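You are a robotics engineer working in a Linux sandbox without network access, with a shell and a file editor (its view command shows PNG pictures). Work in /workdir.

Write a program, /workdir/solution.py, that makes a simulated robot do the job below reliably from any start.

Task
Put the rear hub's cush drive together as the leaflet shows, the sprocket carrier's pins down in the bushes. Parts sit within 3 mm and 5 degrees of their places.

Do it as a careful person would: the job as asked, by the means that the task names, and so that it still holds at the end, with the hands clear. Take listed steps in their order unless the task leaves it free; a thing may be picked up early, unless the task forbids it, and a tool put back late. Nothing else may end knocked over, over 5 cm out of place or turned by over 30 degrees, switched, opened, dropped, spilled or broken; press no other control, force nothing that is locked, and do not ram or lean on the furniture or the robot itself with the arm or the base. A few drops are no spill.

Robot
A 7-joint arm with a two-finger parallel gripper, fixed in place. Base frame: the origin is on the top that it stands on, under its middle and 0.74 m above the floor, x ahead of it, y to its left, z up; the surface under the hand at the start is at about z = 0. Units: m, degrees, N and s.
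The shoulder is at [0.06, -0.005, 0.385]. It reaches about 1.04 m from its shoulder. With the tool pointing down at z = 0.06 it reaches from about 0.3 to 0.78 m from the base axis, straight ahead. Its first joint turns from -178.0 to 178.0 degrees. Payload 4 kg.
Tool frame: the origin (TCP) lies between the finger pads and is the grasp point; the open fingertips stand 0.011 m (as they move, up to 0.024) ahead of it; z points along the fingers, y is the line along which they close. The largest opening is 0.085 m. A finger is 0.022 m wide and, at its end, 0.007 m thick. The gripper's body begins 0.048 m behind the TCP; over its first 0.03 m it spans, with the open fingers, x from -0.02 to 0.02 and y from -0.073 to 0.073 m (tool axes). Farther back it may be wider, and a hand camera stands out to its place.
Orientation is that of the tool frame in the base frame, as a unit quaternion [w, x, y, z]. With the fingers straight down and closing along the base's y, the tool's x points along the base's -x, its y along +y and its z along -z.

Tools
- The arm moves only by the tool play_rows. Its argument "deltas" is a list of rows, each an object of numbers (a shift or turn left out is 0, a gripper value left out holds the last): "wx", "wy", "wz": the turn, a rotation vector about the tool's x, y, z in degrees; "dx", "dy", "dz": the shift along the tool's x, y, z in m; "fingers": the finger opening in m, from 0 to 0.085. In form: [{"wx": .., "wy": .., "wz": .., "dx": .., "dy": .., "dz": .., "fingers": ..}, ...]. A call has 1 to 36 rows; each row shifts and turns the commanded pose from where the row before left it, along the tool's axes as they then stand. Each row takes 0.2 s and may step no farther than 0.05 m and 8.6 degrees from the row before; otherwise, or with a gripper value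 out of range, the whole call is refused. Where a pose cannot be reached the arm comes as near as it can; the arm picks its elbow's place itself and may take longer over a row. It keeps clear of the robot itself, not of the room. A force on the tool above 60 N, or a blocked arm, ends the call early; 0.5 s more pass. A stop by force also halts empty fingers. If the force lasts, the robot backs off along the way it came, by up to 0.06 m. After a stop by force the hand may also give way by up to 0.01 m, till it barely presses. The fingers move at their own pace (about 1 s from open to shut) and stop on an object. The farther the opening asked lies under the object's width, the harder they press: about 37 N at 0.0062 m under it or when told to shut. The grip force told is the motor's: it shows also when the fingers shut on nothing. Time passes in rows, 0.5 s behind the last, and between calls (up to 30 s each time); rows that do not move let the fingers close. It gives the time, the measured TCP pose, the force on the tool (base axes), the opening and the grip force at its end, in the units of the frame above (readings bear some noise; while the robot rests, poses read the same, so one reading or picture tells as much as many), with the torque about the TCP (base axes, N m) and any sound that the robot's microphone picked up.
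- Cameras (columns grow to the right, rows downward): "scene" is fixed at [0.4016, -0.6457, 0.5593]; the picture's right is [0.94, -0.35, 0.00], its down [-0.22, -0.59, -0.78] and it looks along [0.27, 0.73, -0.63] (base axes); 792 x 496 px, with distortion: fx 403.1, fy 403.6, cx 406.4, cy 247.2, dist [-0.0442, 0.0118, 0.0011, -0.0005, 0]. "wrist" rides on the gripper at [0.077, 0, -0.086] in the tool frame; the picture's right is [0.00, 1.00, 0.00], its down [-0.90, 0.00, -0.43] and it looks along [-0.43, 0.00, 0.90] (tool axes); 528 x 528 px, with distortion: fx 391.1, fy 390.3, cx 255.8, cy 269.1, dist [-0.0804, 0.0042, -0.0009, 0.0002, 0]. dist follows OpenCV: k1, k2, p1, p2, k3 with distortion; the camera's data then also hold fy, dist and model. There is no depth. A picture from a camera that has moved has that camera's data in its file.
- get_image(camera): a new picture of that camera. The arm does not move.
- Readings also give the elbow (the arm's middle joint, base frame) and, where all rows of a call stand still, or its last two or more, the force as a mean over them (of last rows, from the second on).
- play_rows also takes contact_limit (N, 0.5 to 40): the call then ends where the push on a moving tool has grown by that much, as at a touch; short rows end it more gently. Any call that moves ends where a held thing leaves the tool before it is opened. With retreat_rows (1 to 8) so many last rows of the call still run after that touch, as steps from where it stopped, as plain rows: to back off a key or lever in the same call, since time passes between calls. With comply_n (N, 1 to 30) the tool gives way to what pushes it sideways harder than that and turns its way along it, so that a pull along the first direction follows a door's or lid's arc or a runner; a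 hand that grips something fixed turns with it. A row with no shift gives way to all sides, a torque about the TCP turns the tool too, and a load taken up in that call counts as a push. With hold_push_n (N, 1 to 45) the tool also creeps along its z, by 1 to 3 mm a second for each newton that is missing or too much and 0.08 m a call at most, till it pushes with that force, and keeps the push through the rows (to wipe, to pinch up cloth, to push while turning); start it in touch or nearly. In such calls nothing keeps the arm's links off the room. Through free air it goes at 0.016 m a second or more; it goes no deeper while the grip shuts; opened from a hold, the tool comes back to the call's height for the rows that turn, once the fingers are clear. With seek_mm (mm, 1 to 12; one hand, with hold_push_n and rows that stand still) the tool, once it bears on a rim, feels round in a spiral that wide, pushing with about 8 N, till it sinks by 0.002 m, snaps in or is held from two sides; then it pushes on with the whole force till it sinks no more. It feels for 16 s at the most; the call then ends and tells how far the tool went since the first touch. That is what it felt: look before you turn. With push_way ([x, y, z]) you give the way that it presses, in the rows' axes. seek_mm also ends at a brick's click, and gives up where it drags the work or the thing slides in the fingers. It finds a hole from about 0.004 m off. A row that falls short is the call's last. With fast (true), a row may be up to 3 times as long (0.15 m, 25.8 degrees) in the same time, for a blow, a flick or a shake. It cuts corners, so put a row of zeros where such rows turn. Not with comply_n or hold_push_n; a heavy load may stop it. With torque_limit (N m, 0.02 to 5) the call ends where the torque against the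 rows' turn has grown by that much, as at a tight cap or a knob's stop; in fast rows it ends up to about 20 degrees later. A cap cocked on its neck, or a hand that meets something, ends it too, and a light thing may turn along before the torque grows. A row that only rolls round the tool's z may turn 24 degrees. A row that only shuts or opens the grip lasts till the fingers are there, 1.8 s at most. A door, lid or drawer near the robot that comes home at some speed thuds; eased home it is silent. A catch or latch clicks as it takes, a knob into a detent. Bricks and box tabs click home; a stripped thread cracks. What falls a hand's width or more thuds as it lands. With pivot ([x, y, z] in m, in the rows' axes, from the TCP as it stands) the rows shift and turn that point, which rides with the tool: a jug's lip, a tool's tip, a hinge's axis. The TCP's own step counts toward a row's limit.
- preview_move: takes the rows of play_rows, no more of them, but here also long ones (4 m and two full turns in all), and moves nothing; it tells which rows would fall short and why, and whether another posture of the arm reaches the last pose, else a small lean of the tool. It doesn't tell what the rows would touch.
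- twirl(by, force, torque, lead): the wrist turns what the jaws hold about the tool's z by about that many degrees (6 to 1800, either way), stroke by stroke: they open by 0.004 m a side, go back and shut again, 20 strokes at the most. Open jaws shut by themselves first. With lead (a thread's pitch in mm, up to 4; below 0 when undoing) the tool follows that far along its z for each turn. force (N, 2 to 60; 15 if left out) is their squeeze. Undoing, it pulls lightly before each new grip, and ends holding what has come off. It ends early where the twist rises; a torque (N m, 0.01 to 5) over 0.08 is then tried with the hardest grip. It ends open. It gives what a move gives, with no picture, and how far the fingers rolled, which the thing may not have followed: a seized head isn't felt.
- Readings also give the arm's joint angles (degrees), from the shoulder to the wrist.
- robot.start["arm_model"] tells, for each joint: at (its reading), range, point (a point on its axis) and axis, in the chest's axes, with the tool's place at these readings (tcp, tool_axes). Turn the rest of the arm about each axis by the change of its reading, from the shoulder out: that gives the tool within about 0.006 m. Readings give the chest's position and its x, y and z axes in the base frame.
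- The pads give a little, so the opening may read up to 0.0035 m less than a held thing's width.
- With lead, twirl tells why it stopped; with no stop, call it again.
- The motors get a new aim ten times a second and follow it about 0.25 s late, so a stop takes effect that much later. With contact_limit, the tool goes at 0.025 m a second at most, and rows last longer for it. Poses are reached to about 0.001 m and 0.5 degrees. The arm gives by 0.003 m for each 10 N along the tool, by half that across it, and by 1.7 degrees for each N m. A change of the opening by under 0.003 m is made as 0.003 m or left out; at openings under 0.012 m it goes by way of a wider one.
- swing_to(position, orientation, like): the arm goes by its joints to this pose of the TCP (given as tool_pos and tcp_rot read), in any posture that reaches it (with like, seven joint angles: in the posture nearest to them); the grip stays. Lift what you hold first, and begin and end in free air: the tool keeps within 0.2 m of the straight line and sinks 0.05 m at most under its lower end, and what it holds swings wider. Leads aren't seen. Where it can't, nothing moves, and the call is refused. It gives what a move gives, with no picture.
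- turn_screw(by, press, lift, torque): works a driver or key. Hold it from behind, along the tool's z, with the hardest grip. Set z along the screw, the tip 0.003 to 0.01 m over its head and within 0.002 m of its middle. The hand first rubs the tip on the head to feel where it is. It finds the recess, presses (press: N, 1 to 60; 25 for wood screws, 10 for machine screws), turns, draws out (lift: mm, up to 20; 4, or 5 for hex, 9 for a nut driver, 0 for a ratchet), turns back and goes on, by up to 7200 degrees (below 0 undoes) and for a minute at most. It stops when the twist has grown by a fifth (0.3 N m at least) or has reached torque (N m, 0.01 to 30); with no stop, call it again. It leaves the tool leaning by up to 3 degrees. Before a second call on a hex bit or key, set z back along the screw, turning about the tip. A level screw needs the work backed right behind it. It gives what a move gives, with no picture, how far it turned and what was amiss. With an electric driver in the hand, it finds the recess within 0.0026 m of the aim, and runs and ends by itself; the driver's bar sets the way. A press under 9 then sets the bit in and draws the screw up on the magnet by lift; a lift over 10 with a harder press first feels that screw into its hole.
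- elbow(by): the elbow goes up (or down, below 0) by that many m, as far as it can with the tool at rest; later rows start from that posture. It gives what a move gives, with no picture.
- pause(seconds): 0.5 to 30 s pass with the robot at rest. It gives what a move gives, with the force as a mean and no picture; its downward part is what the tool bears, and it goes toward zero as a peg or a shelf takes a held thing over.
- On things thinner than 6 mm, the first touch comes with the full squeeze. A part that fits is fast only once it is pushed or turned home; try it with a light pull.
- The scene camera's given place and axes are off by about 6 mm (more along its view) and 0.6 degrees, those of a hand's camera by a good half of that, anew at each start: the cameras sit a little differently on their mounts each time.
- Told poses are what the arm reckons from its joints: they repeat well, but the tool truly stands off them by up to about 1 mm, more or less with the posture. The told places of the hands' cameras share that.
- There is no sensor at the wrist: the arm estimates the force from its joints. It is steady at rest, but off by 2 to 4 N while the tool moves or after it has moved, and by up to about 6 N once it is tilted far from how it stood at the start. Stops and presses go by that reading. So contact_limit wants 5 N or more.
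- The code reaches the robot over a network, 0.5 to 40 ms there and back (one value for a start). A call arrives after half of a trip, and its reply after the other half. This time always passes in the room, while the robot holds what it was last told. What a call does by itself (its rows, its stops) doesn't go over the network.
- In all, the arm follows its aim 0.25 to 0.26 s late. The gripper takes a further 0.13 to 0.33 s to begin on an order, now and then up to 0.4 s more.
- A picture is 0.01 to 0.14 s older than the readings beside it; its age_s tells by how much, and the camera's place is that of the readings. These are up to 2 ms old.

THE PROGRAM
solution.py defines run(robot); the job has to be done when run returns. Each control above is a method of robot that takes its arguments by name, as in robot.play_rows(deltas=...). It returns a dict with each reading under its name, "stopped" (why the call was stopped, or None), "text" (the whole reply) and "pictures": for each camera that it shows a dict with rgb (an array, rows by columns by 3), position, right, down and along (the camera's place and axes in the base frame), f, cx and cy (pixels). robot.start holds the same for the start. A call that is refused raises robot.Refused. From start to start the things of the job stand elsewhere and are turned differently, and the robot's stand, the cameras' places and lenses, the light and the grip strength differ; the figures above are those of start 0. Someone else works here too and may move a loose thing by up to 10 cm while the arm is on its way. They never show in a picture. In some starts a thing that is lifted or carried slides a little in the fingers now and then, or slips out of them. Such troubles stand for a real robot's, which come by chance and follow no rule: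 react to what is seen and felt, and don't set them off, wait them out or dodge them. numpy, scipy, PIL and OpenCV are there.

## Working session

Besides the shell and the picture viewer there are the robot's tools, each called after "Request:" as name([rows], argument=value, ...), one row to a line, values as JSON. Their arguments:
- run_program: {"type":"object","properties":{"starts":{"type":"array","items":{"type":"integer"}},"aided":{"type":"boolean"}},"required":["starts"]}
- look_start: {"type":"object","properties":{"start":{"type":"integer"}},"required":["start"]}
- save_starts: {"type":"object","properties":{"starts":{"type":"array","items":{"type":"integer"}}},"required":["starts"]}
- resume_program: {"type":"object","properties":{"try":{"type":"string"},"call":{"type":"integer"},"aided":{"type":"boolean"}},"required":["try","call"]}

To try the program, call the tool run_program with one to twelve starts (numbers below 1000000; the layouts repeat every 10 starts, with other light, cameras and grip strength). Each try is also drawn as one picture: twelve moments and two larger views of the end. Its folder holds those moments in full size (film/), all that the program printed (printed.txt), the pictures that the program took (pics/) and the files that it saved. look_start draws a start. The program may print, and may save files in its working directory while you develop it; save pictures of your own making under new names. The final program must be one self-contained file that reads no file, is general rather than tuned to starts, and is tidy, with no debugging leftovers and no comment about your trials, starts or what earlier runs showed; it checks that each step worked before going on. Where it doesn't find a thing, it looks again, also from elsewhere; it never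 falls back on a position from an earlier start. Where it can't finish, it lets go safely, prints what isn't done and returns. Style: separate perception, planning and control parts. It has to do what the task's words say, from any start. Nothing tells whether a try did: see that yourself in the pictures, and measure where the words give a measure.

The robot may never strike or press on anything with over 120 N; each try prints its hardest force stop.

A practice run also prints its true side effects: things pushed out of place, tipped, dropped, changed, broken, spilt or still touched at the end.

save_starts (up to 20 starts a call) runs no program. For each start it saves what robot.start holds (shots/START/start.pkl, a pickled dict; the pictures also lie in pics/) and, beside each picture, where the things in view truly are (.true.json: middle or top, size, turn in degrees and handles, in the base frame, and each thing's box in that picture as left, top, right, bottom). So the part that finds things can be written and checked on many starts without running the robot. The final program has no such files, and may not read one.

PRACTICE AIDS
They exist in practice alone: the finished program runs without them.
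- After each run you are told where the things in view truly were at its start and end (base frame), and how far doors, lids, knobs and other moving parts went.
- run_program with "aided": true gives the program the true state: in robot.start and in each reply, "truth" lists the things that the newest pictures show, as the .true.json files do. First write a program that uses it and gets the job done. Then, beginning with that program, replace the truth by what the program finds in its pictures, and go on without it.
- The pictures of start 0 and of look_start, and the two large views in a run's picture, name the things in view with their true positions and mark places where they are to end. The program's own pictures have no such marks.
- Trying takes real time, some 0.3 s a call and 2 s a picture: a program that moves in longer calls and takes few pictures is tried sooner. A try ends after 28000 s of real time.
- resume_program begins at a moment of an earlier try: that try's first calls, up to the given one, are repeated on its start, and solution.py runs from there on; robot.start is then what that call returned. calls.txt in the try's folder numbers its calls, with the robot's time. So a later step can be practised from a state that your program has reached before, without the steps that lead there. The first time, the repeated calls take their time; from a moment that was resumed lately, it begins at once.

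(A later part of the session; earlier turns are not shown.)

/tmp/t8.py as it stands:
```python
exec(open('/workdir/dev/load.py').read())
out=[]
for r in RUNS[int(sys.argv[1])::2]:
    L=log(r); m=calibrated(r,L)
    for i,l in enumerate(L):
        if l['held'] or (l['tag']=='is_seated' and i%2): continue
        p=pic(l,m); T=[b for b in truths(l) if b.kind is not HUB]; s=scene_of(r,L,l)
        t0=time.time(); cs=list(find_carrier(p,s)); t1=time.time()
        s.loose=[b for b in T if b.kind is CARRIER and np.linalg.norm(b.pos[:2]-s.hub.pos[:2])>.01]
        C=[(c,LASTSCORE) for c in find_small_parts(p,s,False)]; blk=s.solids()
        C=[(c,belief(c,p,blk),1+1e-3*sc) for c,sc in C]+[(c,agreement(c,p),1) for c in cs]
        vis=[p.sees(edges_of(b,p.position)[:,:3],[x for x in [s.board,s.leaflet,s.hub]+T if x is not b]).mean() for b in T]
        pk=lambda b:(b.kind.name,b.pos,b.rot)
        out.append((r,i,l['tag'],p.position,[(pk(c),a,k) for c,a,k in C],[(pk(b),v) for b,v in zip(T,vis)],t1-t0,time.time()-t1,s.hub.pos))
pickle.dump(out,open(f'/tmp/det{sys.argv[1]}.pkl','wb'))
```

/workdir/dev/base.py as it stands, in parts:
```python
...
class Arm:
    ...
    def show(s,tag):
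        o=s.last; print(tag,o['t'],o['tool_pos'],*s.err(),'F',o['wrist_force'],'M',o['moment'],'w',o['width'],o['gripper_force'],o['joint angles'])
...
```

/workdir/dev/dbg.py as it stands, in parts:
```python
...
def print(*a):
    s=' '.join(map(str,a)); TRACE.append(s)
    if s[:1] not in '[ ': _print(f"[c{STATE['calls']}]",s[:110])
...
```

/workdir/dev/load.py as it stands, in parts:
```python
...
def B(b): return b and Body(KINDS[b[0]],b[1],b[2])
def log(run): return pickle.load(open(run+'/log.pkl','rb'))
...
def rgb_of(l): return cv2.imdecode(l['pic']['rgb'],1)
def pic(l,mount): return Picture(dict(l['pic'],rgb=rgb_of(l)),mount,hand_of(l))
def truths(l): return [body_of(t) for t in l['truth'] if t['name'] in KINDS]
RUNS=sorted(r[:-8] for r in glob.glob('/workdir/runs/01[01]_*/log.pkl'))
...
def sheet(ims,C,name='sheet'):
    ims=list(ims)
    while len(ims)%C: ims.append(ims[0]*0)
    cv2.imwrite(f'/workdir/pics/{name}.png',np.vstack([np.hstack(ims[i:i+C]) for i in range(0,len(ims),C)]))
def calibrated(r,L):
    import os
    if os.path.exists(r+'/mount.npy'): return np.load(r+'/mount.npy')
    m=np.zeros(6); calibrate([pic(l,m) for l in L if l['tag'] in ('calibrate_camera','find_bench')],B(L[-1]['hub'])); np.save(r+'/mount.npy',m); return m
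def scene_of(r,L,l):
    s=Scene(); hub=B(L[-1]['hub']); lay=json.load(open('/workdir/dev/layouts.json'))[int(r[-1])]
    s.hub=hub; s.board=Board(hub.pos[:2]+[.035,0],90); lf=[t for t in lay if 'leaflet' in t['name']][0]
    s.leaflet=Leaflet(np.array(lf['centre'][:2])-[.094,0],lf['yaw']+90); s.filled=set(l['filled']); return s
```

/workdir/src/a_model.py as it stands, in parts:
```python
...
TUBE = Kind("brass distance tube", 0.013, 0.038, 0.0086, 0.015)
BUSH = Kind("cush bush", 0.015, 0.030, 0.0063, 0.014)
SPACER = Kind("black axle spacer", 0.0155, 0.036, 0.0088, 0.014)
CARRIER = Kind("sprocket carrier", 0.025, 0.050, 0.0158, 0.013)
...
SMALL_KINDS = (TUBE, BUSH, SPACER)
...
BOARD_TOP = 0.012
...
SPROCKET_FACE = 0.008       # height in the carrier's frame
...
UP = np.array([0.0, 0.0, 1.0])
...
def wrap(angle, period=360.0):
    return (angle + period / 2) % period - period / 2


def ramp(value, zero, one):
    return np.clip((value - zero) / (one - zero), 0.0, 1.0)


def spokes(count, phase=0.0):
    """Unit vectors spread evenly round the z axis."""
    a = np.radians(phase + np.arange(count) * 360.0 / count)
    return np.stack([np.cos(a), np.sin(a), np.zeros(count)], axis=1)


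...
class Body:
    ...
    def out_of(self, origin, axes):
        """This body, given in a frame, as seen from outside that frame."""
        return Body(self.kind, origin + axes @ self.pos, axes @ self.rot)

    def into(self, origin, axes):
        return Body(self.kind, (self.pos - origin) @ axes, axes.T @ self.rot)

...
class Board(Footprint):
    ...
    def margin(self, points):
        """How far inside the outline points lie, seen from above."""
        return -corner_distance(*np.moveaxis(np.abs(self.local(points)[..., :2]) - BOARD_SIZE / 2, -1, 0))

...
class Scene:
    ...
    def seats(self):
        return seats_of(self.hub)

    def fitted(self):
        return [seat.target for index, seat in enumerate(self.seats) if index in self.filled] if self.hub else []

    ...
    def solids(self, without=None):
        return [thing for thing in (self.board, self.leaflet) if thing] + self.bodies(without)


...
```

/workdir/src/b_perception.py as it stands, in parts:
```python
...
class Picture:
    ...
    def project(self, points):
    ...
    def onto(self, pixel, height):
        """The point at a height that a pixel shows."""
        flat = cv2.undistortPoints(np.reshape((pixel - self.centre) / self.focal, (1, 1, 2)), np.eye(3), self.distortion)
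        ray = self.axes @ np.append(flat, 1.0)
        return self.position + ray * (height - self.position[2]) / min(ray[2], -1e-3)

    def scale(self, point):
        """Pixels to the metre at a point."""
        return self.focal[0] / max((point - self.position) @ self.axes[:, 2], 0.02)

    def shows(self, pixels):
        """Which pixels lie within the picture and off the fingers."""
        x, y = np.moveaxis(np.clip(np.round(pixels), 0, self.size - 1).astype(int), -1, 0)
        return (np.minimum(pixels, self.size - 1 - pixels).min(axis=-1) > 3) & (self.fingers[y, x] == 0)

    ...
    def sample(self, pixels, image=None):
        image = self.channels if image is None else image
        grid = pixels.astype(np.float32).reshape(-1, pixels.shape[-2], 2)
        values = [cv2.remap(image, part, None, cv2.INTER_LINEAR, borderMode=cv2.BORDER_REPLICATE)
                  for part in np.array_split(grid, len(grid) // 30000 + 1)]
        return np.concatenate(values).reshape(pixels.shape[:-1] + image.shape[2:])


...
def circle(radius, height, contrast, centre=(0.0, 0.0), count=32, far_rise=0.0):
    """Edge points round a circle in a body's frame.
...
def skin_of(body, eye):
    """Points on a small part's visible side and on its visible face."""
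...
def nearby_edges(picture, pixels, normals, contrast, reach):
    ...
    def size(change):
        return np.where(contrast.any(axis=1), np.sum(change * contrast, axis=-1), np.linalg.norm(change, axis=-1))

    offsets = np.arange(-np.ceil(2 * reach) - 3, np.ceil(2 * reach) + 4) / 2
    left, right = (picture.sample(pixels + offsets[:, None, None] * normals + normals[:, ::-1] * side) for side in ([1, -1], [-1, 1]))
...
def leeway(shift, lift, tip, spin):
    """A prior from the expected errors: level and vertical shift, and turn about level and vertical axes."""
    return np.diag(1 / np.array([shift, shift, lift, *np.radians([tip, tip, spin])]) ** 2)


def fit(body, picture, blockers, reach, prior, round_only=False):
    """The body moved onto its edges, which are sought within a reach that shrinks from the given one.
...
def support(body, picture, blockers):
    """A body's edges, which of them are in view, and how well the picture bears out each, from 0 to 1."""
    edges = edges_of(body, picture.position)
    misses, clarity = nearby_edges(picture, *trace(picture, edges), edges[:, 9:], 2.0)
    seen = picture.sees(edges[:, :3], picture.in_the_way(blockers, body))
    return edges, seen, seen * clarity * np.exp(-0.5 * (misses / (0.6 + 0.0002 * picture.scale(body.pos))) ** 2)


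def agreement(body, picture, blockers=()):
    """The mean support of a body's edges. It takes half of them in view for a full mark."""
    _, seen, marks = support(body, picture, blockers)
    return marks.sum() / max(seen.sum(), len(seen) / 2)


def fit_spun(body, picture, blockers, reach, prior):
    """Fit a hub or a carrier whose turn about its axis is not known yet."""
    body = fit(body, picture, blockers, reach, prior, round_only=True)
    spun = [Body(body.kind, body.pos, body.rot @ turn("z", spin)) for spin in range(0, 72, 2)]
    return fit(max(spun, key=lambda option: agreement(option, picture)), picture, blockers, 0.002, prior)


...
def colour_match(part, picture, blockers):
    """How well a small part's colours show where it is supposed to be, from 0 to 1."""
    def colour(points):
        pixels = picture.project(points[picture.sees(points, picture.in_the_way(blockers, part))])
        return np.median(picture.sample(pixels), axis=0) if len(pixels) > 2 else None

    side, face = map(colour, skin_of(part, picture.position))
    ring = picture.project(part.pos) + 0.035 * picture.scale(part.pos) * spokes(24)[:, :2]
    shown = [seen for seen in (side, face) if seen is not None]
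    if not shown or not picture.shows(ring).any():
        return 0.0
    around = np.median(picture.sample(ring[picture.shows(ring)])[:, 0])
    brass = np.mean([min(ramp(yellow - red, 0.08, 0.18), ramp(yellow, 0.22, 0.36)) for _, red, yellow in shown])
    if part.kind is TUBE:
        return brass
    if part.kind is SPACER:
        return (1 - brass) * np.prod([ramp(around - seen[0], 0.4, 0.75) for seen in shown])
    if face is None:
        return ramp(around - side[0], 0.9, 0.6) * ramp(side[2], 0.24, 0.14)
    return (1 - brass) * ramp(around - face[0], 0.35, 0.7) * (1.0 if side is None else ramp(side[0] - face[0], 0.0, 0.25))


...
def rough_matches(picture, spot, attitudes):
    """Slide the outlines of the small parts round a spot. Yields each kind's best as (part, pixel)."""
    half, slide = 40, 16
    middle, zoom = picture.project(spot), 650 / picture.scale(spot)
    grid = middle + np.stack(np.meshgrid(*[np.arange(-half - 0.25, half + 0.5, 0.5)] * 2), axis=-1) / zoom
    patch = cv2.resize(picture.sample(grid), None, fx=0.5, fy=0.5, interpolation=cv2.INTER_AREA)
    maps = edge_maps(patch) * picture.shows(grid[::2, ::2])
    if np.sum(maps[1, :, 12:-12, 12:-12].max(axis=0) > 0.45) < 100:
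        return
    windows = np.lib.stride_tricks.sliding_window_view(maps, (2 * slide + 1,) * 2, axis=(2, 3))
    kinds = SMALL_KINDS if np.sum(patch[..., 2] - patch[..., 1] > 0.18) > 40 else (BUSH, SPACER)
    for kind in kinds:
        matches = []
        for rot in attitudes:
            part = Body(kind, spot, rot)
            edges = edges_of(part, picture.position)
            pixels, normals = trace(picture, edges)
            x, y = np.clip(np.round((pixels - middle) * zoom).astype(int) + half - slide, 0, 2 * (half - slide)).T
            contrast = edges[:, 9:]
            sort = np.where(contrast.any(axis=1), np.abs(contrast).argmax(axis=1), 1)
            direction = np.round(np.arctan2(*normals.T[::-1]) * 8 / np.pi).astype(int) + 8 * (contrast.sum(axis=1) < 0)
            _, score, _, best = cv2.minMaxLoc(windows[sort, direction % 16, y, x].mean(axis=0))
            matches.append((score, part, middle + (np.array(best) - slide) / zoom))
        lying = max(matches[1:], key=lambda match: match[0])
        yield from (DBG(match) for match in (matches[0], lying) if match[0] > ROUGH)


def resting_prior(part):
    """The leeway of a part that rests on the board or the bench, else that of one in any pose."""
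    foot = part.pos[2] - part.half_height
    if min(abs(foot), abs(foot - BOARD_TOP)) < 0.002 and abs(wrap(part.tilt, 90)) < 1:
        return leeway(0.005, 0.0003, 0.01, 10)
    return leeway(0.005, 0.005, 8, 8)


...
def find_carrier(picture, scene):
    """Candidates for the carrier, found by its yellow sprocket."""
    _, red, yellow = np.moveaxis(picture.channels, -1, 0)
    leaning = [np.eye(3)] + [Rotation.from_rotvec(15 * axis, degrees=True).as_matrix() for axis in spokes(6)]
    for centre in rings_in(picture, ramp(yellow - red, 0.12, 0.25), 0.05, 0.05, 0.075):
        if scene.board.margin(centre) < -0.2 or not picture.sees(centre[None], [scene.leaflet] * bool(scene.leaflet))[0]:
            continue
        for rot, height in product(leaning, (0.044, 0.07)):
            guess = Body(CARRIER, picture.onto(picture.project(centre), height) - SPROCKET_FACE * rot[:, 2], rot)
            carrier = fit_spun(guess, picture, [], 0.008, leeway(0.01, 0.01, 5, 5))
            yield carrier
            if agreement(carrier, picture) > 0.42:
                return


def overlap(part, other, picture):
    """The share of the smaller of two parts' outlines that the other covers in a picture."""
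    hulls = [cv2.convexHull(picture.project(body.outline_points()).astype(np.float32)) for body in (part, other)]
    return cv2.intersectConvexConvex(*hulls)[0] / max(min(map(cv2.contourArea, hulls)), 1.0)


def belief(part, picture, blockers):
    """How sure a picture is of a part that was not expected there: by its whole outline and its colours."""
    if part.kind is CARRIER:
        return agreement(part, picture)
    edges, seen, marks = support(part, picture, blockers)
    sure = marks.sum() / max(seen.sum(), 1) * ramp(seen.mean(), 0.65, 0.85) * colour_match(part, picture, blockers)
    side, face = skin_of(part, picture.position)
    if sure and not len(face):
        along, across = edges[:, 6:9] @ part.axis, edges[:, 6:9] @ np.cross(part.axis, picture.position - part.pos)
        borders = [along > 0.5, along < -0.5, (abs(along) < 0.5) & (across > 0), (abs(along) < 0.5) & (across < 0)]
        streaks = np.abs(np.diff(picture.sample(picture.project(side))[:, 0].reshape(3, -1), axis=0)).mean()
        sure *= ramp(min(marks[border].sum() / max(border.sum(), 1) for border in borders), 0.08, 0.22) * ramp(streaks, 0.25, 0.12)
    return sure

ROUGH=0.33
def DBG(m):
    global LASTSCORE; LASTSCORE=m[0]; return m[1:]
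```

```bash
cd /workdir; cat > /tmp/t12.py <<'E'
exec(open('/workdir/dev/load.py').read())
cases=[('rt2',33,'cush',.704),('rt2',35,'cush',.706),('rt2',37,'cush',.706),('103',6,'brass',.377),('103',22,'cush',.753),('103',23,'cush',.753),('107',0,'brass',.344),('107',30,'cush',.809),('109',6,'black',.307),('109',15,'cush',.807),('109',15,'cush',.69),('109',28,'cush',.807),('101',7,'black',.578),('101',8,'black',.578),('104',9,'black',.429),('104',17,'cush',.755),('104',21,'cush',.755),('108',6,'brass',.614),('108',6,'black',.335),('108',14,'cush',.567),('108',15,'cush',.567)]
ims=[];cache={}
S=220
for rr,i,kn,y in cases:
    r=[x for x in RUNS if x.endswith(rr)][0]
    if r not in cache: cache={r:log(r)}
    L=cache[r]; l=L[i]; p=pic(l,calibrated(r,L)); s=scene_of(r,L,l)
    b=min([b for b in truths(l) if b.kind.name.startswith(kn)],key=lambda b:abs(b.pos[1]-y))
    c=fit(b,p,s.solids(),.003,resting_prior(b))
    edges,seen,marks=support(c,p,s.solids()); side,face=skin_of(c,p.position)
    col=lambda pts:np.median(p.sample(p.project(pts)),axis=0).round(2) if len(pts) else None
    ring = p.project(c.pos) + 0.035 * p.scale(c.pos) * spokes(24)[:, :2]
    along, across = edges[:, 6:9] @ c.axis, edges[:, 6:9] @ np.cross(c.axis, p.position - c.pos)
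    borders = [along > 0.5, along < -0.5, (abs(along) < 0.5) & (across > 0), (abs(along) < 0.5) & (across < 0)]
    st=np.abs(np.diff(p.sample(p.project(side))[:, 0].reshape(3, -1), axis=0)).mean() if len(side) else 0
    print(rr,i,kn,'agr %.2f seen %.2f col %.2f bel %.2f'%(marks.sum()/seen.sum(),seen.mean(),colour_match(c,p,s.solids()),belief(c,p,s.solids())),'side',col(side),'face',col(face),'around',np.percentile(p.sample(ring[p.shows(ring)])[:,0],[50,75]).round(2),'bord',np.array([marks[x].sum()/max(x.sum(),1) for x in borders]).round(2),'st %.2f'%st)
    u=p.project(c.pos); k=S/(.09*p.scale(c.pos)); M=np.array([[k,0,S/2-k*u[0]],[0,k,S/2-k*u[1]]])
    im=cv2.warpAffine(rgb_of(l)[...,::-1],M,(S,S),flags=cv2.INTER_CUBIC)
    for q,m_,sn in zip(p.project(edges[:,:3]),marks,seen): cv2.circle(im,tuple((((q-u)*k+S/2)*8).astype(int)),6,(0,255,0) if m_>.2 else (0,0,255) if sn else (255,0,0),-1,cv2.LINE_AA,3)
    cv2.putText(im,f"{rr}/{i}",(2,12),0,.4,(0,0,255),1); ims.append(im)
sheet(ims,7)
E
python3 /tmp/t12.py
```

```text
rt2 33 cush agr 0.43 seen 1.00 col 1.00 bel 0.14 side [ 4.77 -0.03 -0.02] face None around [4.77 4.8 ] bord [0.54 0.59 0.12 0.3 ] st 0.03
rt2 35 cush agr 0.29 seen 1.00 col 1.00 bel 0.22 side [ 4.88 -0.02 -0.02] face None around [4.8  4.91] bord [0.19 0.45 0.25 0.28] st 0.02
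rt2 37 cush agr 0.34 seen 1.00 col 1.00 bel 0.14 side [ 4.59 -0.02 -0.02] face None around [4.68 4.71] bord [0.37 0.55 0.14 0.17] st 0.13
103 6 brass agr 0.33 seen 0.81 col 1.00 bel 0.11 side [4.61 0.31 0.74] face None around [4.99 5.31] bord [0.14 0.43 0.26 0.23] st 0.07
103 22 cush agr 0.40 seen 1.00 col 1.00 bel 0.40 side [5.11 0.03 0.02] face None around [4.87 4.97] bord [0.27 0.38 0.39 0.67] st 0.03
103 23 cush agr 0.42 seen 1.00 col 1.00 bel 0.42 side [5.11 0.04 0.03] face None around [4.84 4.91] bord [0.3  0.45 0.25 0.74] st 0.04
107 0 brass agr 0.36 seen 1.00 col 0.00 bel 0.00 side None face [5.43 0.02 0.21] around [5.18 5.22] bord [0.36 0.28 0.4  0.41] st 0.00
107 30 cush agr 0.44 seen 1.00 col 1.00 bel 0.05 side [4.65 0.03 0.02] face None around [4.75 4.8 ] bord [0.43 0.27 0.44 0.73] st 0.24
109 6 black agr 0.54 seen 1.00 col 1.00 bel 0.00 side [3.35 0.1  0.04] face None around [5.03 5.16] bord [0.62 0.63 0.   0.84] st 0.03
109 15 cush agr 0.48 seen 0.92 col 1.00 bel 0.48 side [4.73 0.05 0.04] face None around [4.56 4.64] bord [0.34 0.43 0.74 0.34] st 0.03
109 15 cush agr 0.58 seen 1.00 col 0.33 bel 0.19 side [3.85 0.02 0.04] face [3.77 0.07 0.04] around [4.85 4.92] bord [0.   0.17 0.65 0.64] st 0.09
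109 28 cush agr 0.49 seen 1.00 col 1.00 bel 0.00 side [4.4  0.06 0.04] face None around [4.61 4.67] bord [0.53 0.2  0.74 0.66] st 0.35
101 7 black agr 0.66 seen 1.00 col 0.20 bel 0.13 side [ 3.73 -0.04  0.04] face [4.55 0.   0.01] around [5.02 5.04] bord [0.78 0.4  0.73 0.69] st 0.09
101 8 black agr 0.68 seen 0.88 col 0.00 bel 0.00 side [ 3.46 -0.03  0.03] face [4.6  0.01 0.01] around [4.95 4.98] bord [0.38 0.37 0.82 0.79] st 0.06
104 9 black agr 0.67 seen 0.78 col 0.00 bel 0.00 side [ 3.15 -0.03 -0.02] face [ 4.48 -0.01 -0.  ] around [4.81 4.84] bord [0.19 0.72 0.74 0.47] st 0.05
104 17 cush agr 0.32 seen 0.81 col 1.00 bel 0.01 side [4.77 0.   0.05] face None around [4.57 4.63] bord [0.19 0.34 0.38 0.08] st 0.02
104 21 cush agr 0.32 seen 1.00 col 1.00 bel 0.11 side [ 4.94 -0.01  0.04] face None around [4.4  4.74] bord [0.51 0.13 0.45 0.21] st 0.03
108 6 brass agr 0.30 seen 1.00 col 1.00 bel 0.21 side [4.35 0.31 0.74] face None around [4.88 4.9 ] bord [0.21 0.33 0.18 0.52] st 0.06
108 6 black agr 0.55 seen 1.00 col 1.00 bel 0.00 side [ 3.42  0.08 -0.01] face None around [4.86 4.97] bord [0.63 0.65 0.01 0.82] st 0.04
108 14 cush agr 0.64 seen 1.00 col 0.18 bel 0.11 side [ 3.95 -0.    0.  ] face [3.91 0.06 0.02] around [4.8  4.89] bord [0.   0.27 0.71 0.7 ] st 0.08
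108 15 cush agr 0.63 seen 1.00 col 0.35 bel 0.22 side [ 3.9  -0.01  0.01] face [3.74 0.06 0.  ] around [4.29 4.73] bord [0.   0.2  0.69 0.72] st 0.04
```

View /workdir/pics/sheet.png

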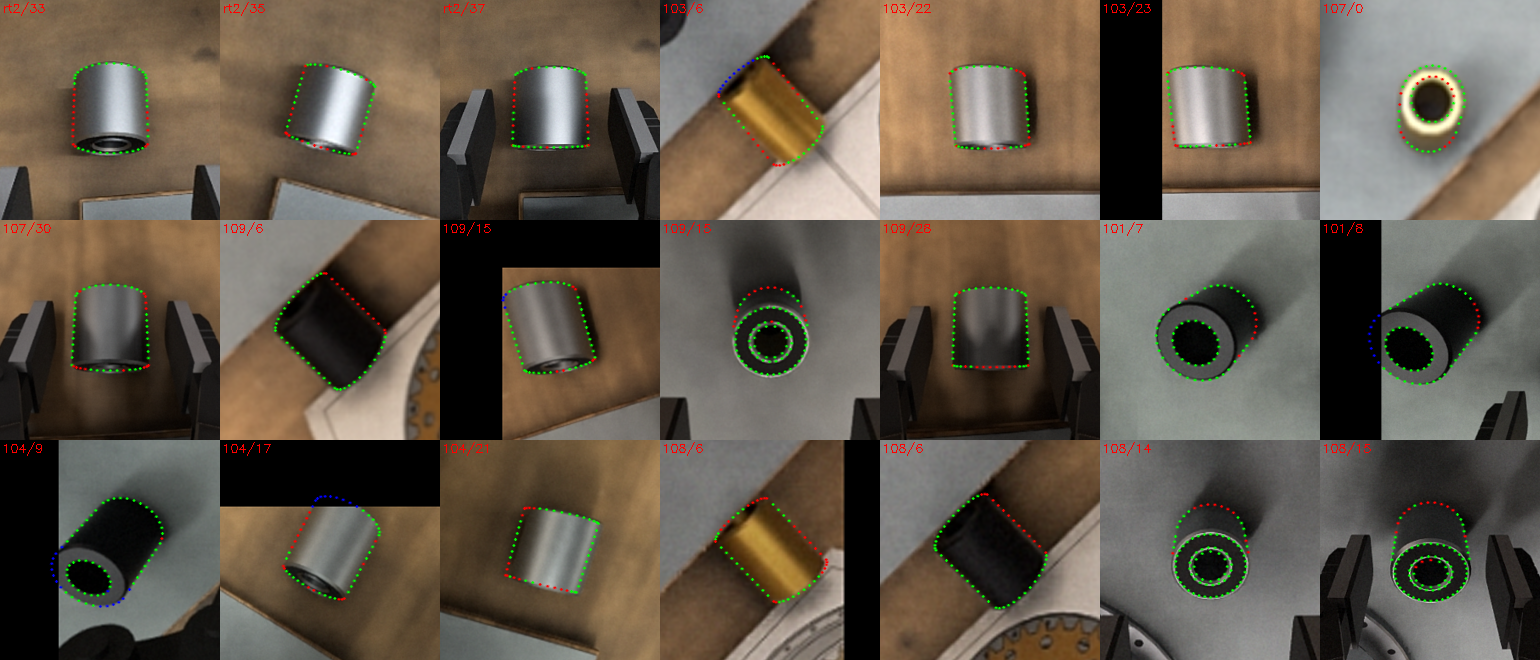

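```bash
cd /workdir; python3 - <<'E'
s=open('src/b_perception.py').read()
s=s.replace('''    brass = np.mean([min(ramp(yellow - red, 0.08, 0.18), ramp(yellow, 0.22, 0.36)) for _, red, yellow in shown])
    if part.kind is TUBE:
        return brass
    if part.kind is SPACER:
        return (1 - brass) * np.prod([ramp(around - seen[0], 0.4, 0.75) for seen in shown])
    if face is None:
        return ramp(around - side[0], 0.9, 0.6) * ramp(side[2], 0.24, 0.14)
    return (1 - brass) * ramp(around - face[0], 0.35, 0.7) * (1.0 if side is None else ramp(side[0] - face[0], 0.0, 0.25))
''','''    brass = np.mean([min(ramp(yellow - red, 0.08, 0.18), ramp(yellow + 0.5 * max(bright - 5.1, 0), 0.22, 0.36))
                     for bright, red, yellow in shown])
    if part.kind is TUBE:
        return brass
    if part.kind is SPACER:
        return (1 - brass) * (ramp(around - face[0], 0.1, 0.35) if side is None else ramp(around - side[0], 0.4, 0.75))
    if face is None:
        return ramp(around - side[0], 0.9, 0.6) * ramp(side[2], 0.24, 0.14)
    return (1 - brass) * ramp(around - face[0], 0.2, 0.5)
''')
s=s.replace('''    side, face = skin_of(part, picture.position)
    if sure and not len(face):
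        along, across = edges[:, 6:9] @ part.axis, edges[:, 6:9] @ np.cross(part.axis, picture.position - part.pos)
        borders = [along > 0.5, along < -0.5, (abs(along) < 0.5) & (across > 0), (abs(along) < 0.5) & (across < 0)]
        streaks = np.abs(np.diff(picture.sample(picture.project(side))[:, 0].reshape(3, -1), axis=0)).mean()
        sure *= ramp(min(marks[border].sum() / max(border.sum(), 1) for border in borders), 0.08, 0.22) * ramp(streaks, 0.25, 0.12)
    return sure
''','''    if sure and not len(skin_of(part, picture.position)[1]):
        along, across = edges[:, 6:9] @ part.axis, edges[:, 6:9] @ np.cross(part.axis, picture.position - part.pos)
        borders = [along > 0.5, along < -0.5, (abs(along) < 0.5) & (across > 0), (abs(along) < 0.5) & (across < 0)]
        weakest = sorted(marks[border].sum() / max(border.sum(), 1) for border in borders)
        sure *= ramp(weakest[0] if part.kind is BUSH else weakest[1], 0.04, 0.16)
    return sure
''')
s=s.replace("np.linalg.norm(change, axis=-1))\n\n    offsets","np.linalg.norm(change * [1, 2, 2], axis=-1))\n\n    offsets")
open('src/b_perception.py','w').write(s)
E
(python3 /tmp/t8.py 0 & python3 /tmp/t8.py 1; wait); python3 /tmp/t9.py x 30 1 2>&1 | sed 's/np.float64//g' | cut -c1-200
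```

```text
time [0.005 0.629 0.868] [0.859 2.164 3.856] 242
('black axle spacer', np.False_) 46 [0.   0.32 0.49 0.53 0.67]
rough black axle spacer 52 [0.34 0.49 0.68 0.75 0.86]
('cush bush', np.False_) 175 [0.   0.44 0.54 0.58 0.67]
rough cush bush 222 [0.35 0.44 0.64 0.71 0.8 ]
('cush bush', np.True_) 47 [0.   0.   0.31 0.48 0.63]
('brass distance tube', np.False_) 35 [0.3  0.35 0.38 0.4  0.51]
rough brass distance tube 39 [0.46 0.5  0.64 0.67 0.77]
('sprocket carrier', np.False_) 43 [0.27 0.29 0.34 0.45 0.55]
rough sprocket carrier 43 [0. 0. 0. 0. 0.]
('brass distance tube', np.True_) 4 [0.17 0.18 0.23 0.25 0.29]
('black axle spacer', np.True_) 6 [0.   0.05 0.19 0.38 0.59]
BAD 11
0.36 108 34 pick black  [-0.229  0.694  0.016] 90 1.0 d 0.38 []
0.33 103 6 search sprock [0.375 0.198 0.045] 2 1 d 0.41 [('sprock', 0, array([-2.,  7.,  8.]), (0.57))]
0.29 rt2 26 pick black  [0.321 0.969 0.016] 90 1.0 d 0.5 []
0.28 101 4 calibrate_camera sprock [0.314 0.215 0.043] 1 1 d 0.36 [('sprock', 0, array([-1.,  6.,  6.]), (0.86))]
0.28 104 2 find_bench sprock [0.289 0.172 0.046] 2 1 d 0.6 [('sprock', 0, array([-2.,  4.,  9.]), (0.66))]
0.27 107 1 find_bench black  [0.095 0.193 0.028] 90 1.0 d 0.58 []
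0.26 104 8 search sprock [0.289 0.173 0.046] 1 1 d 0.42 [('sprock', 0, array([-2.,  5.,  9.]), (0.46))]
0.24 101 27 pick cush b [0.689 0.91  0.015] 90 1.0 d 0.41 []
0.24 108 26 pick cush b [0.052 0.698 0.027] 90 1.0 d 0.2 []
0.22 101 2 calibrate_camera black  [0.338 0.579 0.027] 90 1.0 d 0.3 [('black ', 0, array([ 2.,  1., -3.]), (0.61))]
0.2 108 7 pick black  [0.579 0.809 0.015] 90 1.0 d 0.44 []
MISS 7
rt2 37 pick cush b [0.416 0.706 0.015] 90 1.0 0.13 [((0.0), 1.0)]
103 23 pick cush b [0.308 0.753 0.015] 90 1.0 0.16 [((0.05), 1.0)]
101 4 calibrate_camera sprock [0.315 0.209 0.037] 0 0.86 0.37 [((0.26), 1)]
104 17 pick cush b [0.345 0.755 0.015] 90 0.83 0.2 [((0.24), 1.0)]
104 21 pick cush b [0.345 0.755 0.015] 90 1.0 0.21 [((0.04), 1.0)]
108 33 pick cush b [0.019 0.692 0.015] 90 0.92 0.19 []
108 34 pick cush b [0.019 0.692 0.015] 90 0.89 0.14 []
```

View /workdir/pics/sheet.png

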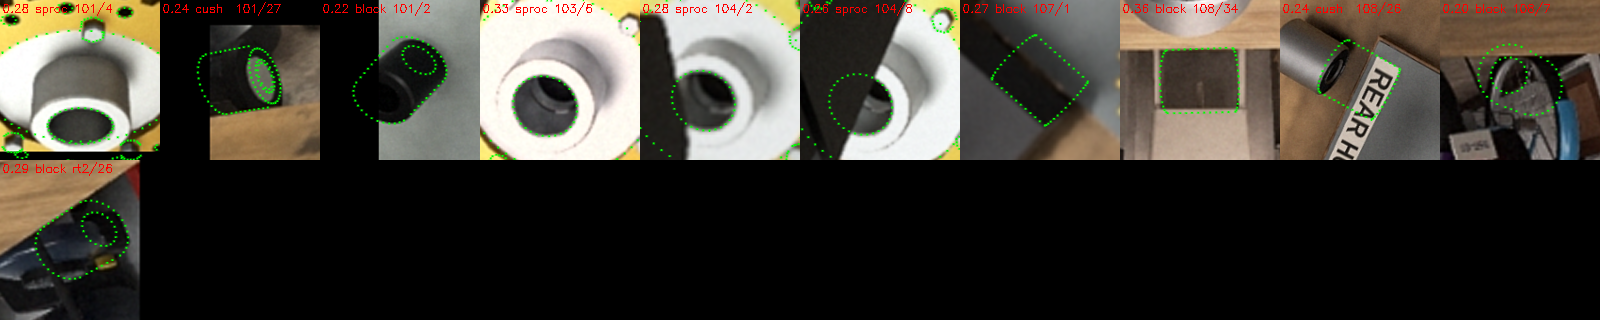

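```bash
cd /workdir; python3 - <<'E'
s=open('src/b_perception.py').read()
s=s[:s.index('\nROUGH=0.33')]
s=s.replace("yield from (DBG(match) for match in (matches[0], lying) if match[0] > ROUGH)","yield from (match[1:] for match in (matches[0], lying) if match[0] > 0.36)")
s=s.replace("return leeway(0.005, 0.0003, 0.01, 10)","return leeway(0.005, 1e-5, 0.01, 10)")
s=s.replace('''            carrier = fit_spun(guess, picture, [], 0.008, leeway(0.01, 0.01, 5, 5))
            yield carrier
            if agreement(carrier, picture) > 0.42:
                return
''','''            carrier = fit_spun(guess, picture, [], 0.008, leeway(0.01, 0.01, 5, 5))
            yield on_its_pins(carrier, picture, scene)
            if agreement(carrier, picture) > 0.42:
                return


def on_its_pins(carrier, picture, scene):
    """A carrier that is about level just over the board, fitted again at the height that it must have."""
    height = BOARD_TOP + CARRIER.length / 2 + 0.04 * np.radians(carrier.tilt)
    if carrier.tilt > 4 or abs(carrier.pos[2] - height) > 0.012 or scene.board.margin(carrier.pos) < 0:
        return carrier
    top = picture.onto(picture.project(carrier.pos + SPROCKET_FACE * carrier.axis), height + SPROCKET_FACE)
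    return fit(replace(carrier, pos=top - SPROCKET_FACE * carrier.axis), picture, [], 0.003, leeway(0.005, 0.0001, 2, 5))
''')
s+='''

def measure_at_rest(body, picture, blockers, prior=None):
    """A body measured anew close to where it was, or None if it does not show there."""
    seen = fit(body, picture, blockers, 0.004, resting_prior(body) if prior is None else prior)
    if body.kind in SMALL_KINDS and colour_match(seen, picture, blockers) < 0.3:
        return None
    return seen if agreement(seen, picture, blockers) > 0.2 else None


def measure_in_hand(held, picture):
    """How a part sits between the pads, where it may have slid or swung; None if it does not show."""
    position, axes, _ = picture.hand
    prior = np.diag(1 / np.array([0.002, 0.0004, 0.003, *np.radians([0.5, 4, 4])]) ** 2)
    frame = np.kron(np.eye(2), axes)
    expected = held.out_of(position, axes)
    fits = [fit(replace(expected, pos=expected.pos - slide * UP), picture, [], 0.003, frame @ prior @ frame.T)
            for slide in (0.0, 0.005, 0.01)]
    best = max(fits, key=lambda part: agreement(part, picture))
    return best.into(position, axes) if agreement(best, picture) > 0.2 else None
'''
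open('src/b_perception.py','w').write(s)
E
cat > /tmp/t13.py <<'E'
exec(open('/workdir/dev/load.py').read())
res={}
for r in RUNS[int(sys.argv[1])::2]:
    L=log(r); m=calibrated(r,L)
    for i,l in enumerate(L):
        if not l['held']: continue
        p=pic(l,m); h=B(l['held']); e=h.out_of(*p.hand[:2]); T=[b for b in truths(l) if b.kind is h.kind]
        t=min(T,key=lambda b:np.linalg.norm(b.pos-e.pos))
        g=measure_in_hand(h,p)
        if g is None: print(r[-3:],i,l['tag'],h.kind.name[:6],'NONE',((t.pos-e.pos)*1e3).round(1)); continue
        w=g.out_of(*p.hand[:2]); line=f"{r[-3:]} {i} {l['tag'][:6]} {h.kind.name[:6]} lean {h.tilt:.0f} agr {agreement(w,p):.2f} vs truth(tool) {((w.pos-t.pos)@p.hand[1]*1e3).round(1)} tilt {w.tilt:.1f}/{t.tilt:.1f}"
        if h.kind is CARRIER: line+=f" yaw {wrap(w.yaw-t.yaw,72):.1f}"
        if l['tag']=='insert':
            s=scene_of(r,L,l); ref=s.hub if h.kind in (TUBE,BUSH) else s.seats[6].target if h.kind is SPACER else s.hub
            if h.kind is SPACER: ref=[b for b in truths(l) if b.kind is CARRIER][0]
            blk=[w]+[b for b in s.fitted() if b.kind is not ref.kind and h.kind is not SPACER]
            q=fit(ref,p,blk,.004,leeway(.005,1e-5,.01,5)); 
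            line+=f" | ref agr {agreement(q,p,blk):.2f} d {((q.pos-ref.pos)@p.hand[1]*1e3).round(1)} yaw {wrap(q.yaw-ref.yaw,72):.1f} REL {(((w.pos-t.pos)-(q.pos-ref.pos))[:2]*1e3).round(1)}"
        print(line)
E
(python3 /tmp/t13.py 0 > /tmp/o0 & python3 /tmp/t13.py 1 > /tmp/o1; wait); cat /tmp/o0 /tmp/o1 | cut -c1-170
```

```text
rt2 9 insert brass  lean 0 agr 0.51 vs truth(tool) [-1.1  0.9  0.4] tilt 0.3/0.0 | ref agr 0.45 d [-0.6  0.9 -0. ] yaw 0.5 REL [ 0.3 -0.4]
rt2 13 insert cush b lean 0 agr 0.66 vs truth(tool) [-0.5  1.  -1.6] tilt 0.5/0.0 | ref agr 0.53 d [-0.8  0.7 -0. ] yaw 0.5 REL [0.1 0.4]
rt2 17 insert cush b lean 0 agr 0.64 vs truth(tool) [-0.2  1.2 -0.8] tilt 0.4/0.0 | ref agr 0.49 d [-1.2  0.9 -0. ] yaw 0.3 REL [-0.5  1. ]
rt2 21 set_do cush b lean 52 agr 0.70 vs truth(tool) [ 0.9  1.  -2.2] tilt 0.8/0.0
rt2 24 insert cush b lean 0 agr 0.69 vs truth(tool) [ 0.4  0.8 -1.5] tilt 0.3/0.0 | ref agr 0.31 d [-1.2  0.8 -0. ] yaw 0.4 REL [-1.5  0.5]
rt2 28 set_do cush b lean 58 agr 0.70 vs truth(tool) [ 1.1 -0.   0.2] tilt 0.3/0.0
rt2 31 insert cush b lean 0 agr 0.72 vs truth(tool) [ 0.8 -0.4 -1.5] tilt 0.2/0.0 | ref agr 0.53 d [ 0.7 -0.7 -0. ] yaw 0.5 REL [ 0.1 -0.2]
rt2 38 set_do cush b lean 44 agr 0.64 vs truth(tool) [ 0.2 -1.  -2. ] tilt 4.6/0.0
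rt2 41 insert cush b lean 0 agr 0.69 vs truth(tool) [ 1.4 -0.5 -0.9] tilt 0.5/0.0 | ref agr 0.32 d [ 0.2 -0.4  0. ] yaw 0.4 REL [ 1.1 -0.5]
rt2 45 insert sprock lean 0 agr 0.41 vs truth(tool) [ 1.4 -0.2 -0.9] tilt 0.2/0.0 yaw 0.0 | ref agr 0.00 d [0. 0. 0.] yaw 0.0 REL [ 1.3 -0.5]
rt2 49 insert black  lean 0 agr 0.54 vs truth(tool) [ 0.4 -0.1  0.4] tilt 0.5/0.0 | ref agr 0.45 d [ 1.  -0.2 -0. ] yaw 0.1 REL [-0.5  0.1]
103 9 set_do brass  lean 58 agr 0.66 vs truth(tool) [1.1 0.5 3.2] tilt 0.6/0.0
103 12 insert brass  lean 0 agr 0.51 vs truth(tool) [0.2 0.2 1.4] tilt 0.8/0.0 | ref agr 0.42 d [ 1.9  0.3 -0. ] yaw 0.2 REL [ 1.1 -1.3]
103 16 insert cush b lean 0 agr 0.68 vs truth(tool) [ 1.9  0.7 -0.4] tilt 0.5/0.0 | ref agr 0.53 d [ 1.9  0.2 -0. ] yaw 0.1 REL [0.4 0.3]
103 20 insert cush b lean 8 agr 0.69 vs truth(tool) [ 1.9 -0.2 -0.9] tilt 0.7/0.0 | ref agr 0.43 d [ 1.4 -0.3  0.2] yaw 0.1 REL [-0.1  0.3]
103 27 insert cush b lean 8 agr 0.68 vs truth(tool) [ 2.1 -0.2 -0.7] tilt 0.4/0.0 | ref agr 0.30 d [ 1.6 -0.2  0.2] yaw -0.1 REL [-0.1  0.4]
103 28 insert cush b lean 8 agr 0.68 vs truth(tool) [ 2.6 -0.5 -0.8] tilt 0.4/0.0 | ref agr 0.31 d [ 1.6 -0.1  0.2] yaw -0.1 REL [-0.7  0.7]
103 32 set_do cush b lean 52 agr 0.64 vs truth(tool) [ 0.3 -1.  -1.4] tilt 1.0/0.0
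103 35 insert cush b lean 0 agr 0.63 vs truth(tool) [-0.8 -1.1 -1. ] tilt 0.5/0.0 | ref agr 0.51 d [-1.2 -1.8  0. ] yaw 0.2 REL [ 0.4 -0.7]
103 39 set_do cush b lean 38 agr 0.68 vs truth(tool) [ 0.8  0.5 -1.3] tilt 2.9/0.0
103 42 insert cush b lean 0 agr 0.65 vs truth(tool) [ 2.4  1.1 -0.7] tilt 0.7/0.0 | ref agr 0.46 d [1.7 1.4 0. ] yaw 0.3 REL [-0.7 -0.1]
103 46 insert sprock lean 0 agr 0.41 vs truth(tool) [ 1.8  1.3 -0.1] tilt 0.1/0.0 yaw -0.0 | ref agr 0.00 d [0. 0. 0.] yaw 0.0 REL [-1.  2.]
103 50 insert black  lean 0 agr 0.45 vs truth(tool) [0.4 0.1 1.9] tilt 0.2/0.0 | ref agr 0.45 d [2.9 1.1 0. ] yaw 0.1 REL [ 1.6 -2.2]
107 11 insert brass  lean 0 agr 0.49 vs truth(tool) [-2.  -1.3  1. ] tilt 0.7/0.0 | ref agr 0.42 d [-1.2 -1.2 -0. ] yaw -0.4 REL [ 0.6 -0.5]
107 15 insert cush b lean 0 agr 0.60 vs truth(tool) [-0.6 -0.7 -1.8] tilt 0.2/0.0 | ref agr 0.51 d [-0.9 -1.1 -0. ] yaw -0.3 REL [-0.1  0.5]
107 19 insert cush b lean 0 agr 0.60 vs truth(tool) [-0.4 -1.5 -1.5] tilt 0.1/0.0 | ref agr 0.46 d [-1.2 -1.9  0. ] yaw -0.6 REL [-0.5  0.7]
107 23 insert cush b lean 8 agr 0.59 vs truth(tool) [-0.8 -0.5 -1.1] tilt 0.3/0.0 | ref agr 0.19 d [-1.8 -0.5 -0.2] yaw -0.5 REL [-0.4  0.8]
107 27 insert cush b lean 8 agr 0.62 vs truth(tool) [-0.5 -0.7 -2.1] tilt 0.1/0.0 | ref agr 0.39 d [-2.  -0.  -0.3] yaw -0.3 REL [-1.2  0.7]
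107 37 insert cush b lean 0 agr 0.62 vs truth(tool) [-0.7 -1.  -1.3] tilt 0.2/0.0 | ref agr 0.45 d [-1.1 -0.9 -0. ] yaw -0.3 REL [-0.4  0.2]
107 44 insert sprock lean 0 agr 0.43 vs truth(tool) [-0.3 -0.9 -0.3] tilt 0.1/0.0 yaw -0.4 | ref agr 0.00 d [0. 0. 0.] yaw 0.0 REL [-0.2 -0.9]
107 48 insert black  lean 0 agr 0.42 vs truth(tool) [-2.  -1.1  0.8] tilt 0.6/0.0 | ref agr 0.44 d [-1.3 -1.3 -0. ] yaw -0.4 REL [ 0.7 -0.1]
107 49 insert black  lean 0 agr 0.37 vs truth(tool) [-1.9 -1.3 -0.1] tilt 0.8/0.0 | ref agr 0.45 d [-1.  -1.1 -0. ] yaw -0.4 REL [ 0.7 -0.6]
109 9 insert brass  lean 0 agr 0.48 vs truth(tool) [-0.7  0.7  0.8] tilt 0.4/0.0 | ref agr 0.42 d [-0.8  1.2 -0. ] yaw -0.3 REL [-0.5 -0.3]
109 13 insert cush b lean 0 agr 0.65 vs truth(tool) [ 0.   1.3 -1.6] tilt 0.6/0.0 | ref agr 0.54 d [-0.5  1.  -0. ] yaw -0.2 REL [-0.2  0.5]
109 17 insert cush b lean 8 agr 0.64 vs truth(tool) [0.5 0.3 0.1] tilt 0.3/0.0 | ref agr 0.29 d [0.4 0.7 0.1] yaw -0.2 REL [-0.3  0.2]
109 21 insert cush b lean 8 agr 0.67 vs truth(tool) [ 0.9  0.4 -0.9] tilt 0.5/0.0 | ref agr 0.45 d [0.7 1.2 0.1] yaw -0.1 REL [-0.7  0.5]
109 25 insert cush b lean 24 agr 0.63 vs truth(tool) [ 2.1  0.4 -1. ] tilt 5.2/0.0 | ref agr 0.50 d [-0.7  1.1 -0.3] yaw -0.2 REL [-2.1  1.1]
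109 29 set_do cush b lean 44 agr 0.66 vs truth(tool) [-1.9  0.3  2.4] tilt 0.5/0.0
109 32 insert cush b lean 0 agr 0.64 vs truth(tool) [-0.4  0.5 -1.3] tilt 0.5/0.0 | ref agr 0.43 d [-1.   0.9 -0. ] yaw -0.2 REL [-0.7 -0.3]
109 36 insert sprock lean 0 agr 0.40 vs truth(tool) [-0.   1.1 -0.4] tilt 0.3/0.0 yaw -0.3 | ref agr 0.00 d [0. 0. 0.] yaw 0.0 REL [0.5 0.9]
109 40 set_do black  lean 52 agr 0.64 vs truth(tool) [ 0.4  0.6 -0.9] tilt 0.4/0.0
109 43 insert black  lean 0 agr 0.59 vs truth(tool) [-0.7  0.8  1. ] tilt 0.5/0.0 | ref agr 0.46 d [ 0.1  1.1 -0. ] yaw -0.2 REL [ 0.1 -0.9]
101 9 insert brass  lean 0 agr 0.46 vs truth(tool) [-1.8 -0.1 -0.1] tilt 1.3/0.0 | ref agr 0.42 d [-1.5 -0.7 -0. ] yaw 0.0 REL [0.6 0.3]
101 13 insert cush b lean 0 agr 0.66 vs truth(tool) [-1.3 -0.4 -1.1] tilt 0.6/0.0 | ref agr 0.51 d [-1.3 -0.7  0. ] yaw -0.0 REL [0.2 0.2]
101 17 insert cush b lean 0 agr 0.65 vs truth(tool) [-1.4 -0.6 -0.9] tilt 0.8/0.0 | ref agr 0.45 d [-2.  -1.1  0. ] yaw -0.3 REL [0.  0.8]
101 21 insert cush b lean 8 agr 0.69 vs truth(tool) [-0.  -0.4 -1. ] tilt 1.0/0.0 | ref agr 0.24 d [-1.7 -0.4 -0.2] yaw -0.3 REL [-0.8  1.4]
101 25 insert cush b lean 8 agr 0.69 vs truth(tool) [-0.3 -0.1 -1.1] tilt 1.1/0.0 | ref agr 0.41 d [-1.2  0.2 -0.2] yaw 0.0 REL [-0.7  0.5]
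101 29 set_do cush b lean 38 agr 0.48 vs truth(tool) [ 0.4 -0.4  0.4] tilt 2.5/0.0
101 32 insert cush b lean 0 agr 0.63 vs truth(tool) [ 1.2 -0.9 -1.1] tilt 0.5/0.0 | ref agr 0.31 d [ 0.4 -1.9 -0. ] yaw 0.1 REL [ 0.2 -1.3]
101 36 insert sprock lean 0 agr 0.37 vs truth(tool) [ 1.1 -1.7 -0.5] tilt 0.3/0.0 yaw -0.5 | ref agr 0.00 d [0. 0. 0.] yaw 0.0 REL [1.8 1. ]
101 40 insert black  lean 0 agr 0.46 vs truth(tool) [-0.2 -2.1  0.7] tilt 0.4/0.0 | ref agr 0.46 d [ 1. -2. -0.] yaw -0.3 REL [-1.   0.7]
104 11 insert brass  lean 0 agr 0.46 vs truth(tool) [-1.5  0.1  0.8] tilt 0.3/0.0 | ref agr 0.43 d [-0.7  0.4 -0. ] yaw -0.3 REL [ 0.4 -0.8]
104 15 insert cush b lean 0 agr 0.63 vs truth(tool) [ 0.3 -0.3 -1.5] tilt 0.6/0.0 | ref agr 0.53 d [-0.2  0.3 -0. ] yaw -0.2 REL [-0.8 -0.1]
104 19 insert cush b lean 8 agr 0.60 vs truth(tool) [ 0.4 -0.1 -1.2] tilt 1.1/0.0 | ref agr 0.44 d [-0.2  0.4 -0. ] yaw -0.2 REL [-0.6  0.2]
104 23 insert cush b lean 8 agr 0.63 vs truth(tool) [ 0.8  0.9 -1.7] tilt 0.6/0.0 | ref agr 0.32 d [-0.2  0.7 -0. ] yaw -0.5 REL [-0.   0.8]
104 27 insert cush b lean 8 agr 0.65 vs truth(tool) [ 0.7  0.4 -1.4] tilt 0.5/0.0 | ref agr 0.42 d [-0.4  1.  -0.1] yaw -0.3 REL [-1.   0.5]
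104 31 set_do cush b lean 38 agr 0.43 vs truth(tool) [-0.9  0.2  2.6] tilt 2.0/0.0
104 34 insert cush b lean 0 agr 0.65 vs truth(tool) [-0.1  0.3 -0.9] tilt 0.8/0.0 | ref agr 0.45 d [-0.7  0.9  0. ] yaw -0.2 REL [-0.8 -0.4]
104 38 insert sprock lean 0 agr 0.41 vs truth(tool) [ 0.6  1.3 -0. ] tilt 0.9/0.0 yaw 0.0 | ref agr 0.00 d [0. 0. 0.] yaw 0.0 REL [0.1 1.4]
104 42 insert black  lean 0 agr 0.46 vs truth(tool) [-1.2  0.4  0.9] tilt 0.3/0.0 | ref agr 0.47 d [-0.2  0.7 -0. ] yaw 0.1 REL [ 0.7 -0.8]
108 9 set_do brass  lean 52 agr 0.58 vs truth(tool) [-0.6  0.  -0.7] tilt 1.1/0.0
108 12 insert brass  lean 0 agr 0.57 vs truth(tool) [-1.3  0.4 -0.3] tilt 0.9/0.0 | ref agr 0.46 d [-1.1  1.   0. ] yaw -0.2 REL [-0.4 -0.5]
108 16 insert cush b lean 0 agr 0.71 vs truth(tool) [-0.9  0.6 -1.4] tilt 0.7/0.0 | ref agr 0.54 d [-1.2  0.4  0. ] yaw -0.2 REL [0.1 0.3]
108 20 insert cush b lean 0 agr 0.69 vs truth(tool) [-1.   0.4 -1.3] tilt 0.4/0.0 | ref agr 0.46 d [-1.4  0.4  0. ] yaw -0.3 REL [-0.2  0.3]
108 24 insert cush b lean 0 agr 0.71 vs truth(tool) [-0.7  1.2 -0.8] tilt 0.3/0.0 | ref agr 0.28 d [-1.4  0.8 -0. ] yaw -0.4 REL [-0.1  0.8]
108 31 insert cush b lean 0 agr 0.71 vs truth(tool) [-0.3  0.7 -1.2] tilt 0.5/0.0 | ref agr 0.42 d [-1.   0.9 -0. ] yaw -0.2 REL [-0.5  0.6]
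108 35 set_do cush b lean 52 agr 0.67 vs truth(tool) [ 2.   0.  -0.5] tilt 0.7/0.0
108 38 insert cush b lean 0 agr 0.68 vs truth(tool) [ 1.5  0.5 -0.9] tilt 0.3/0.0 | ref agr 0.44 d [ 1.3  0.1 -0. ] yaw -0.3 REL [ 0.2 -0.4]
108 42 insert sprock lean 8 agr 0.45 vs truth(tool) [ 1.6  1.4 -0.2] tilt 1.6/0.0 yaw 0.4 | ref agr 0.00 d [0. 0. 0.] yaw 0.0 REL [2.1 0.4]
108 46 set_do black  lean 58 agr 0.73 vs truth(tool) [1.3 0.8 1.2] tilt 1.0/0.0
108 49 insert black  lean 0 agr 0.57 vs truth(tool) [0.1 0.4 0.7] tilt 0.2/0.0 | ref agr 0.50 d [1.6 0.3 0. ] yaw -0.4 REL [-1.5 -0.1]
```

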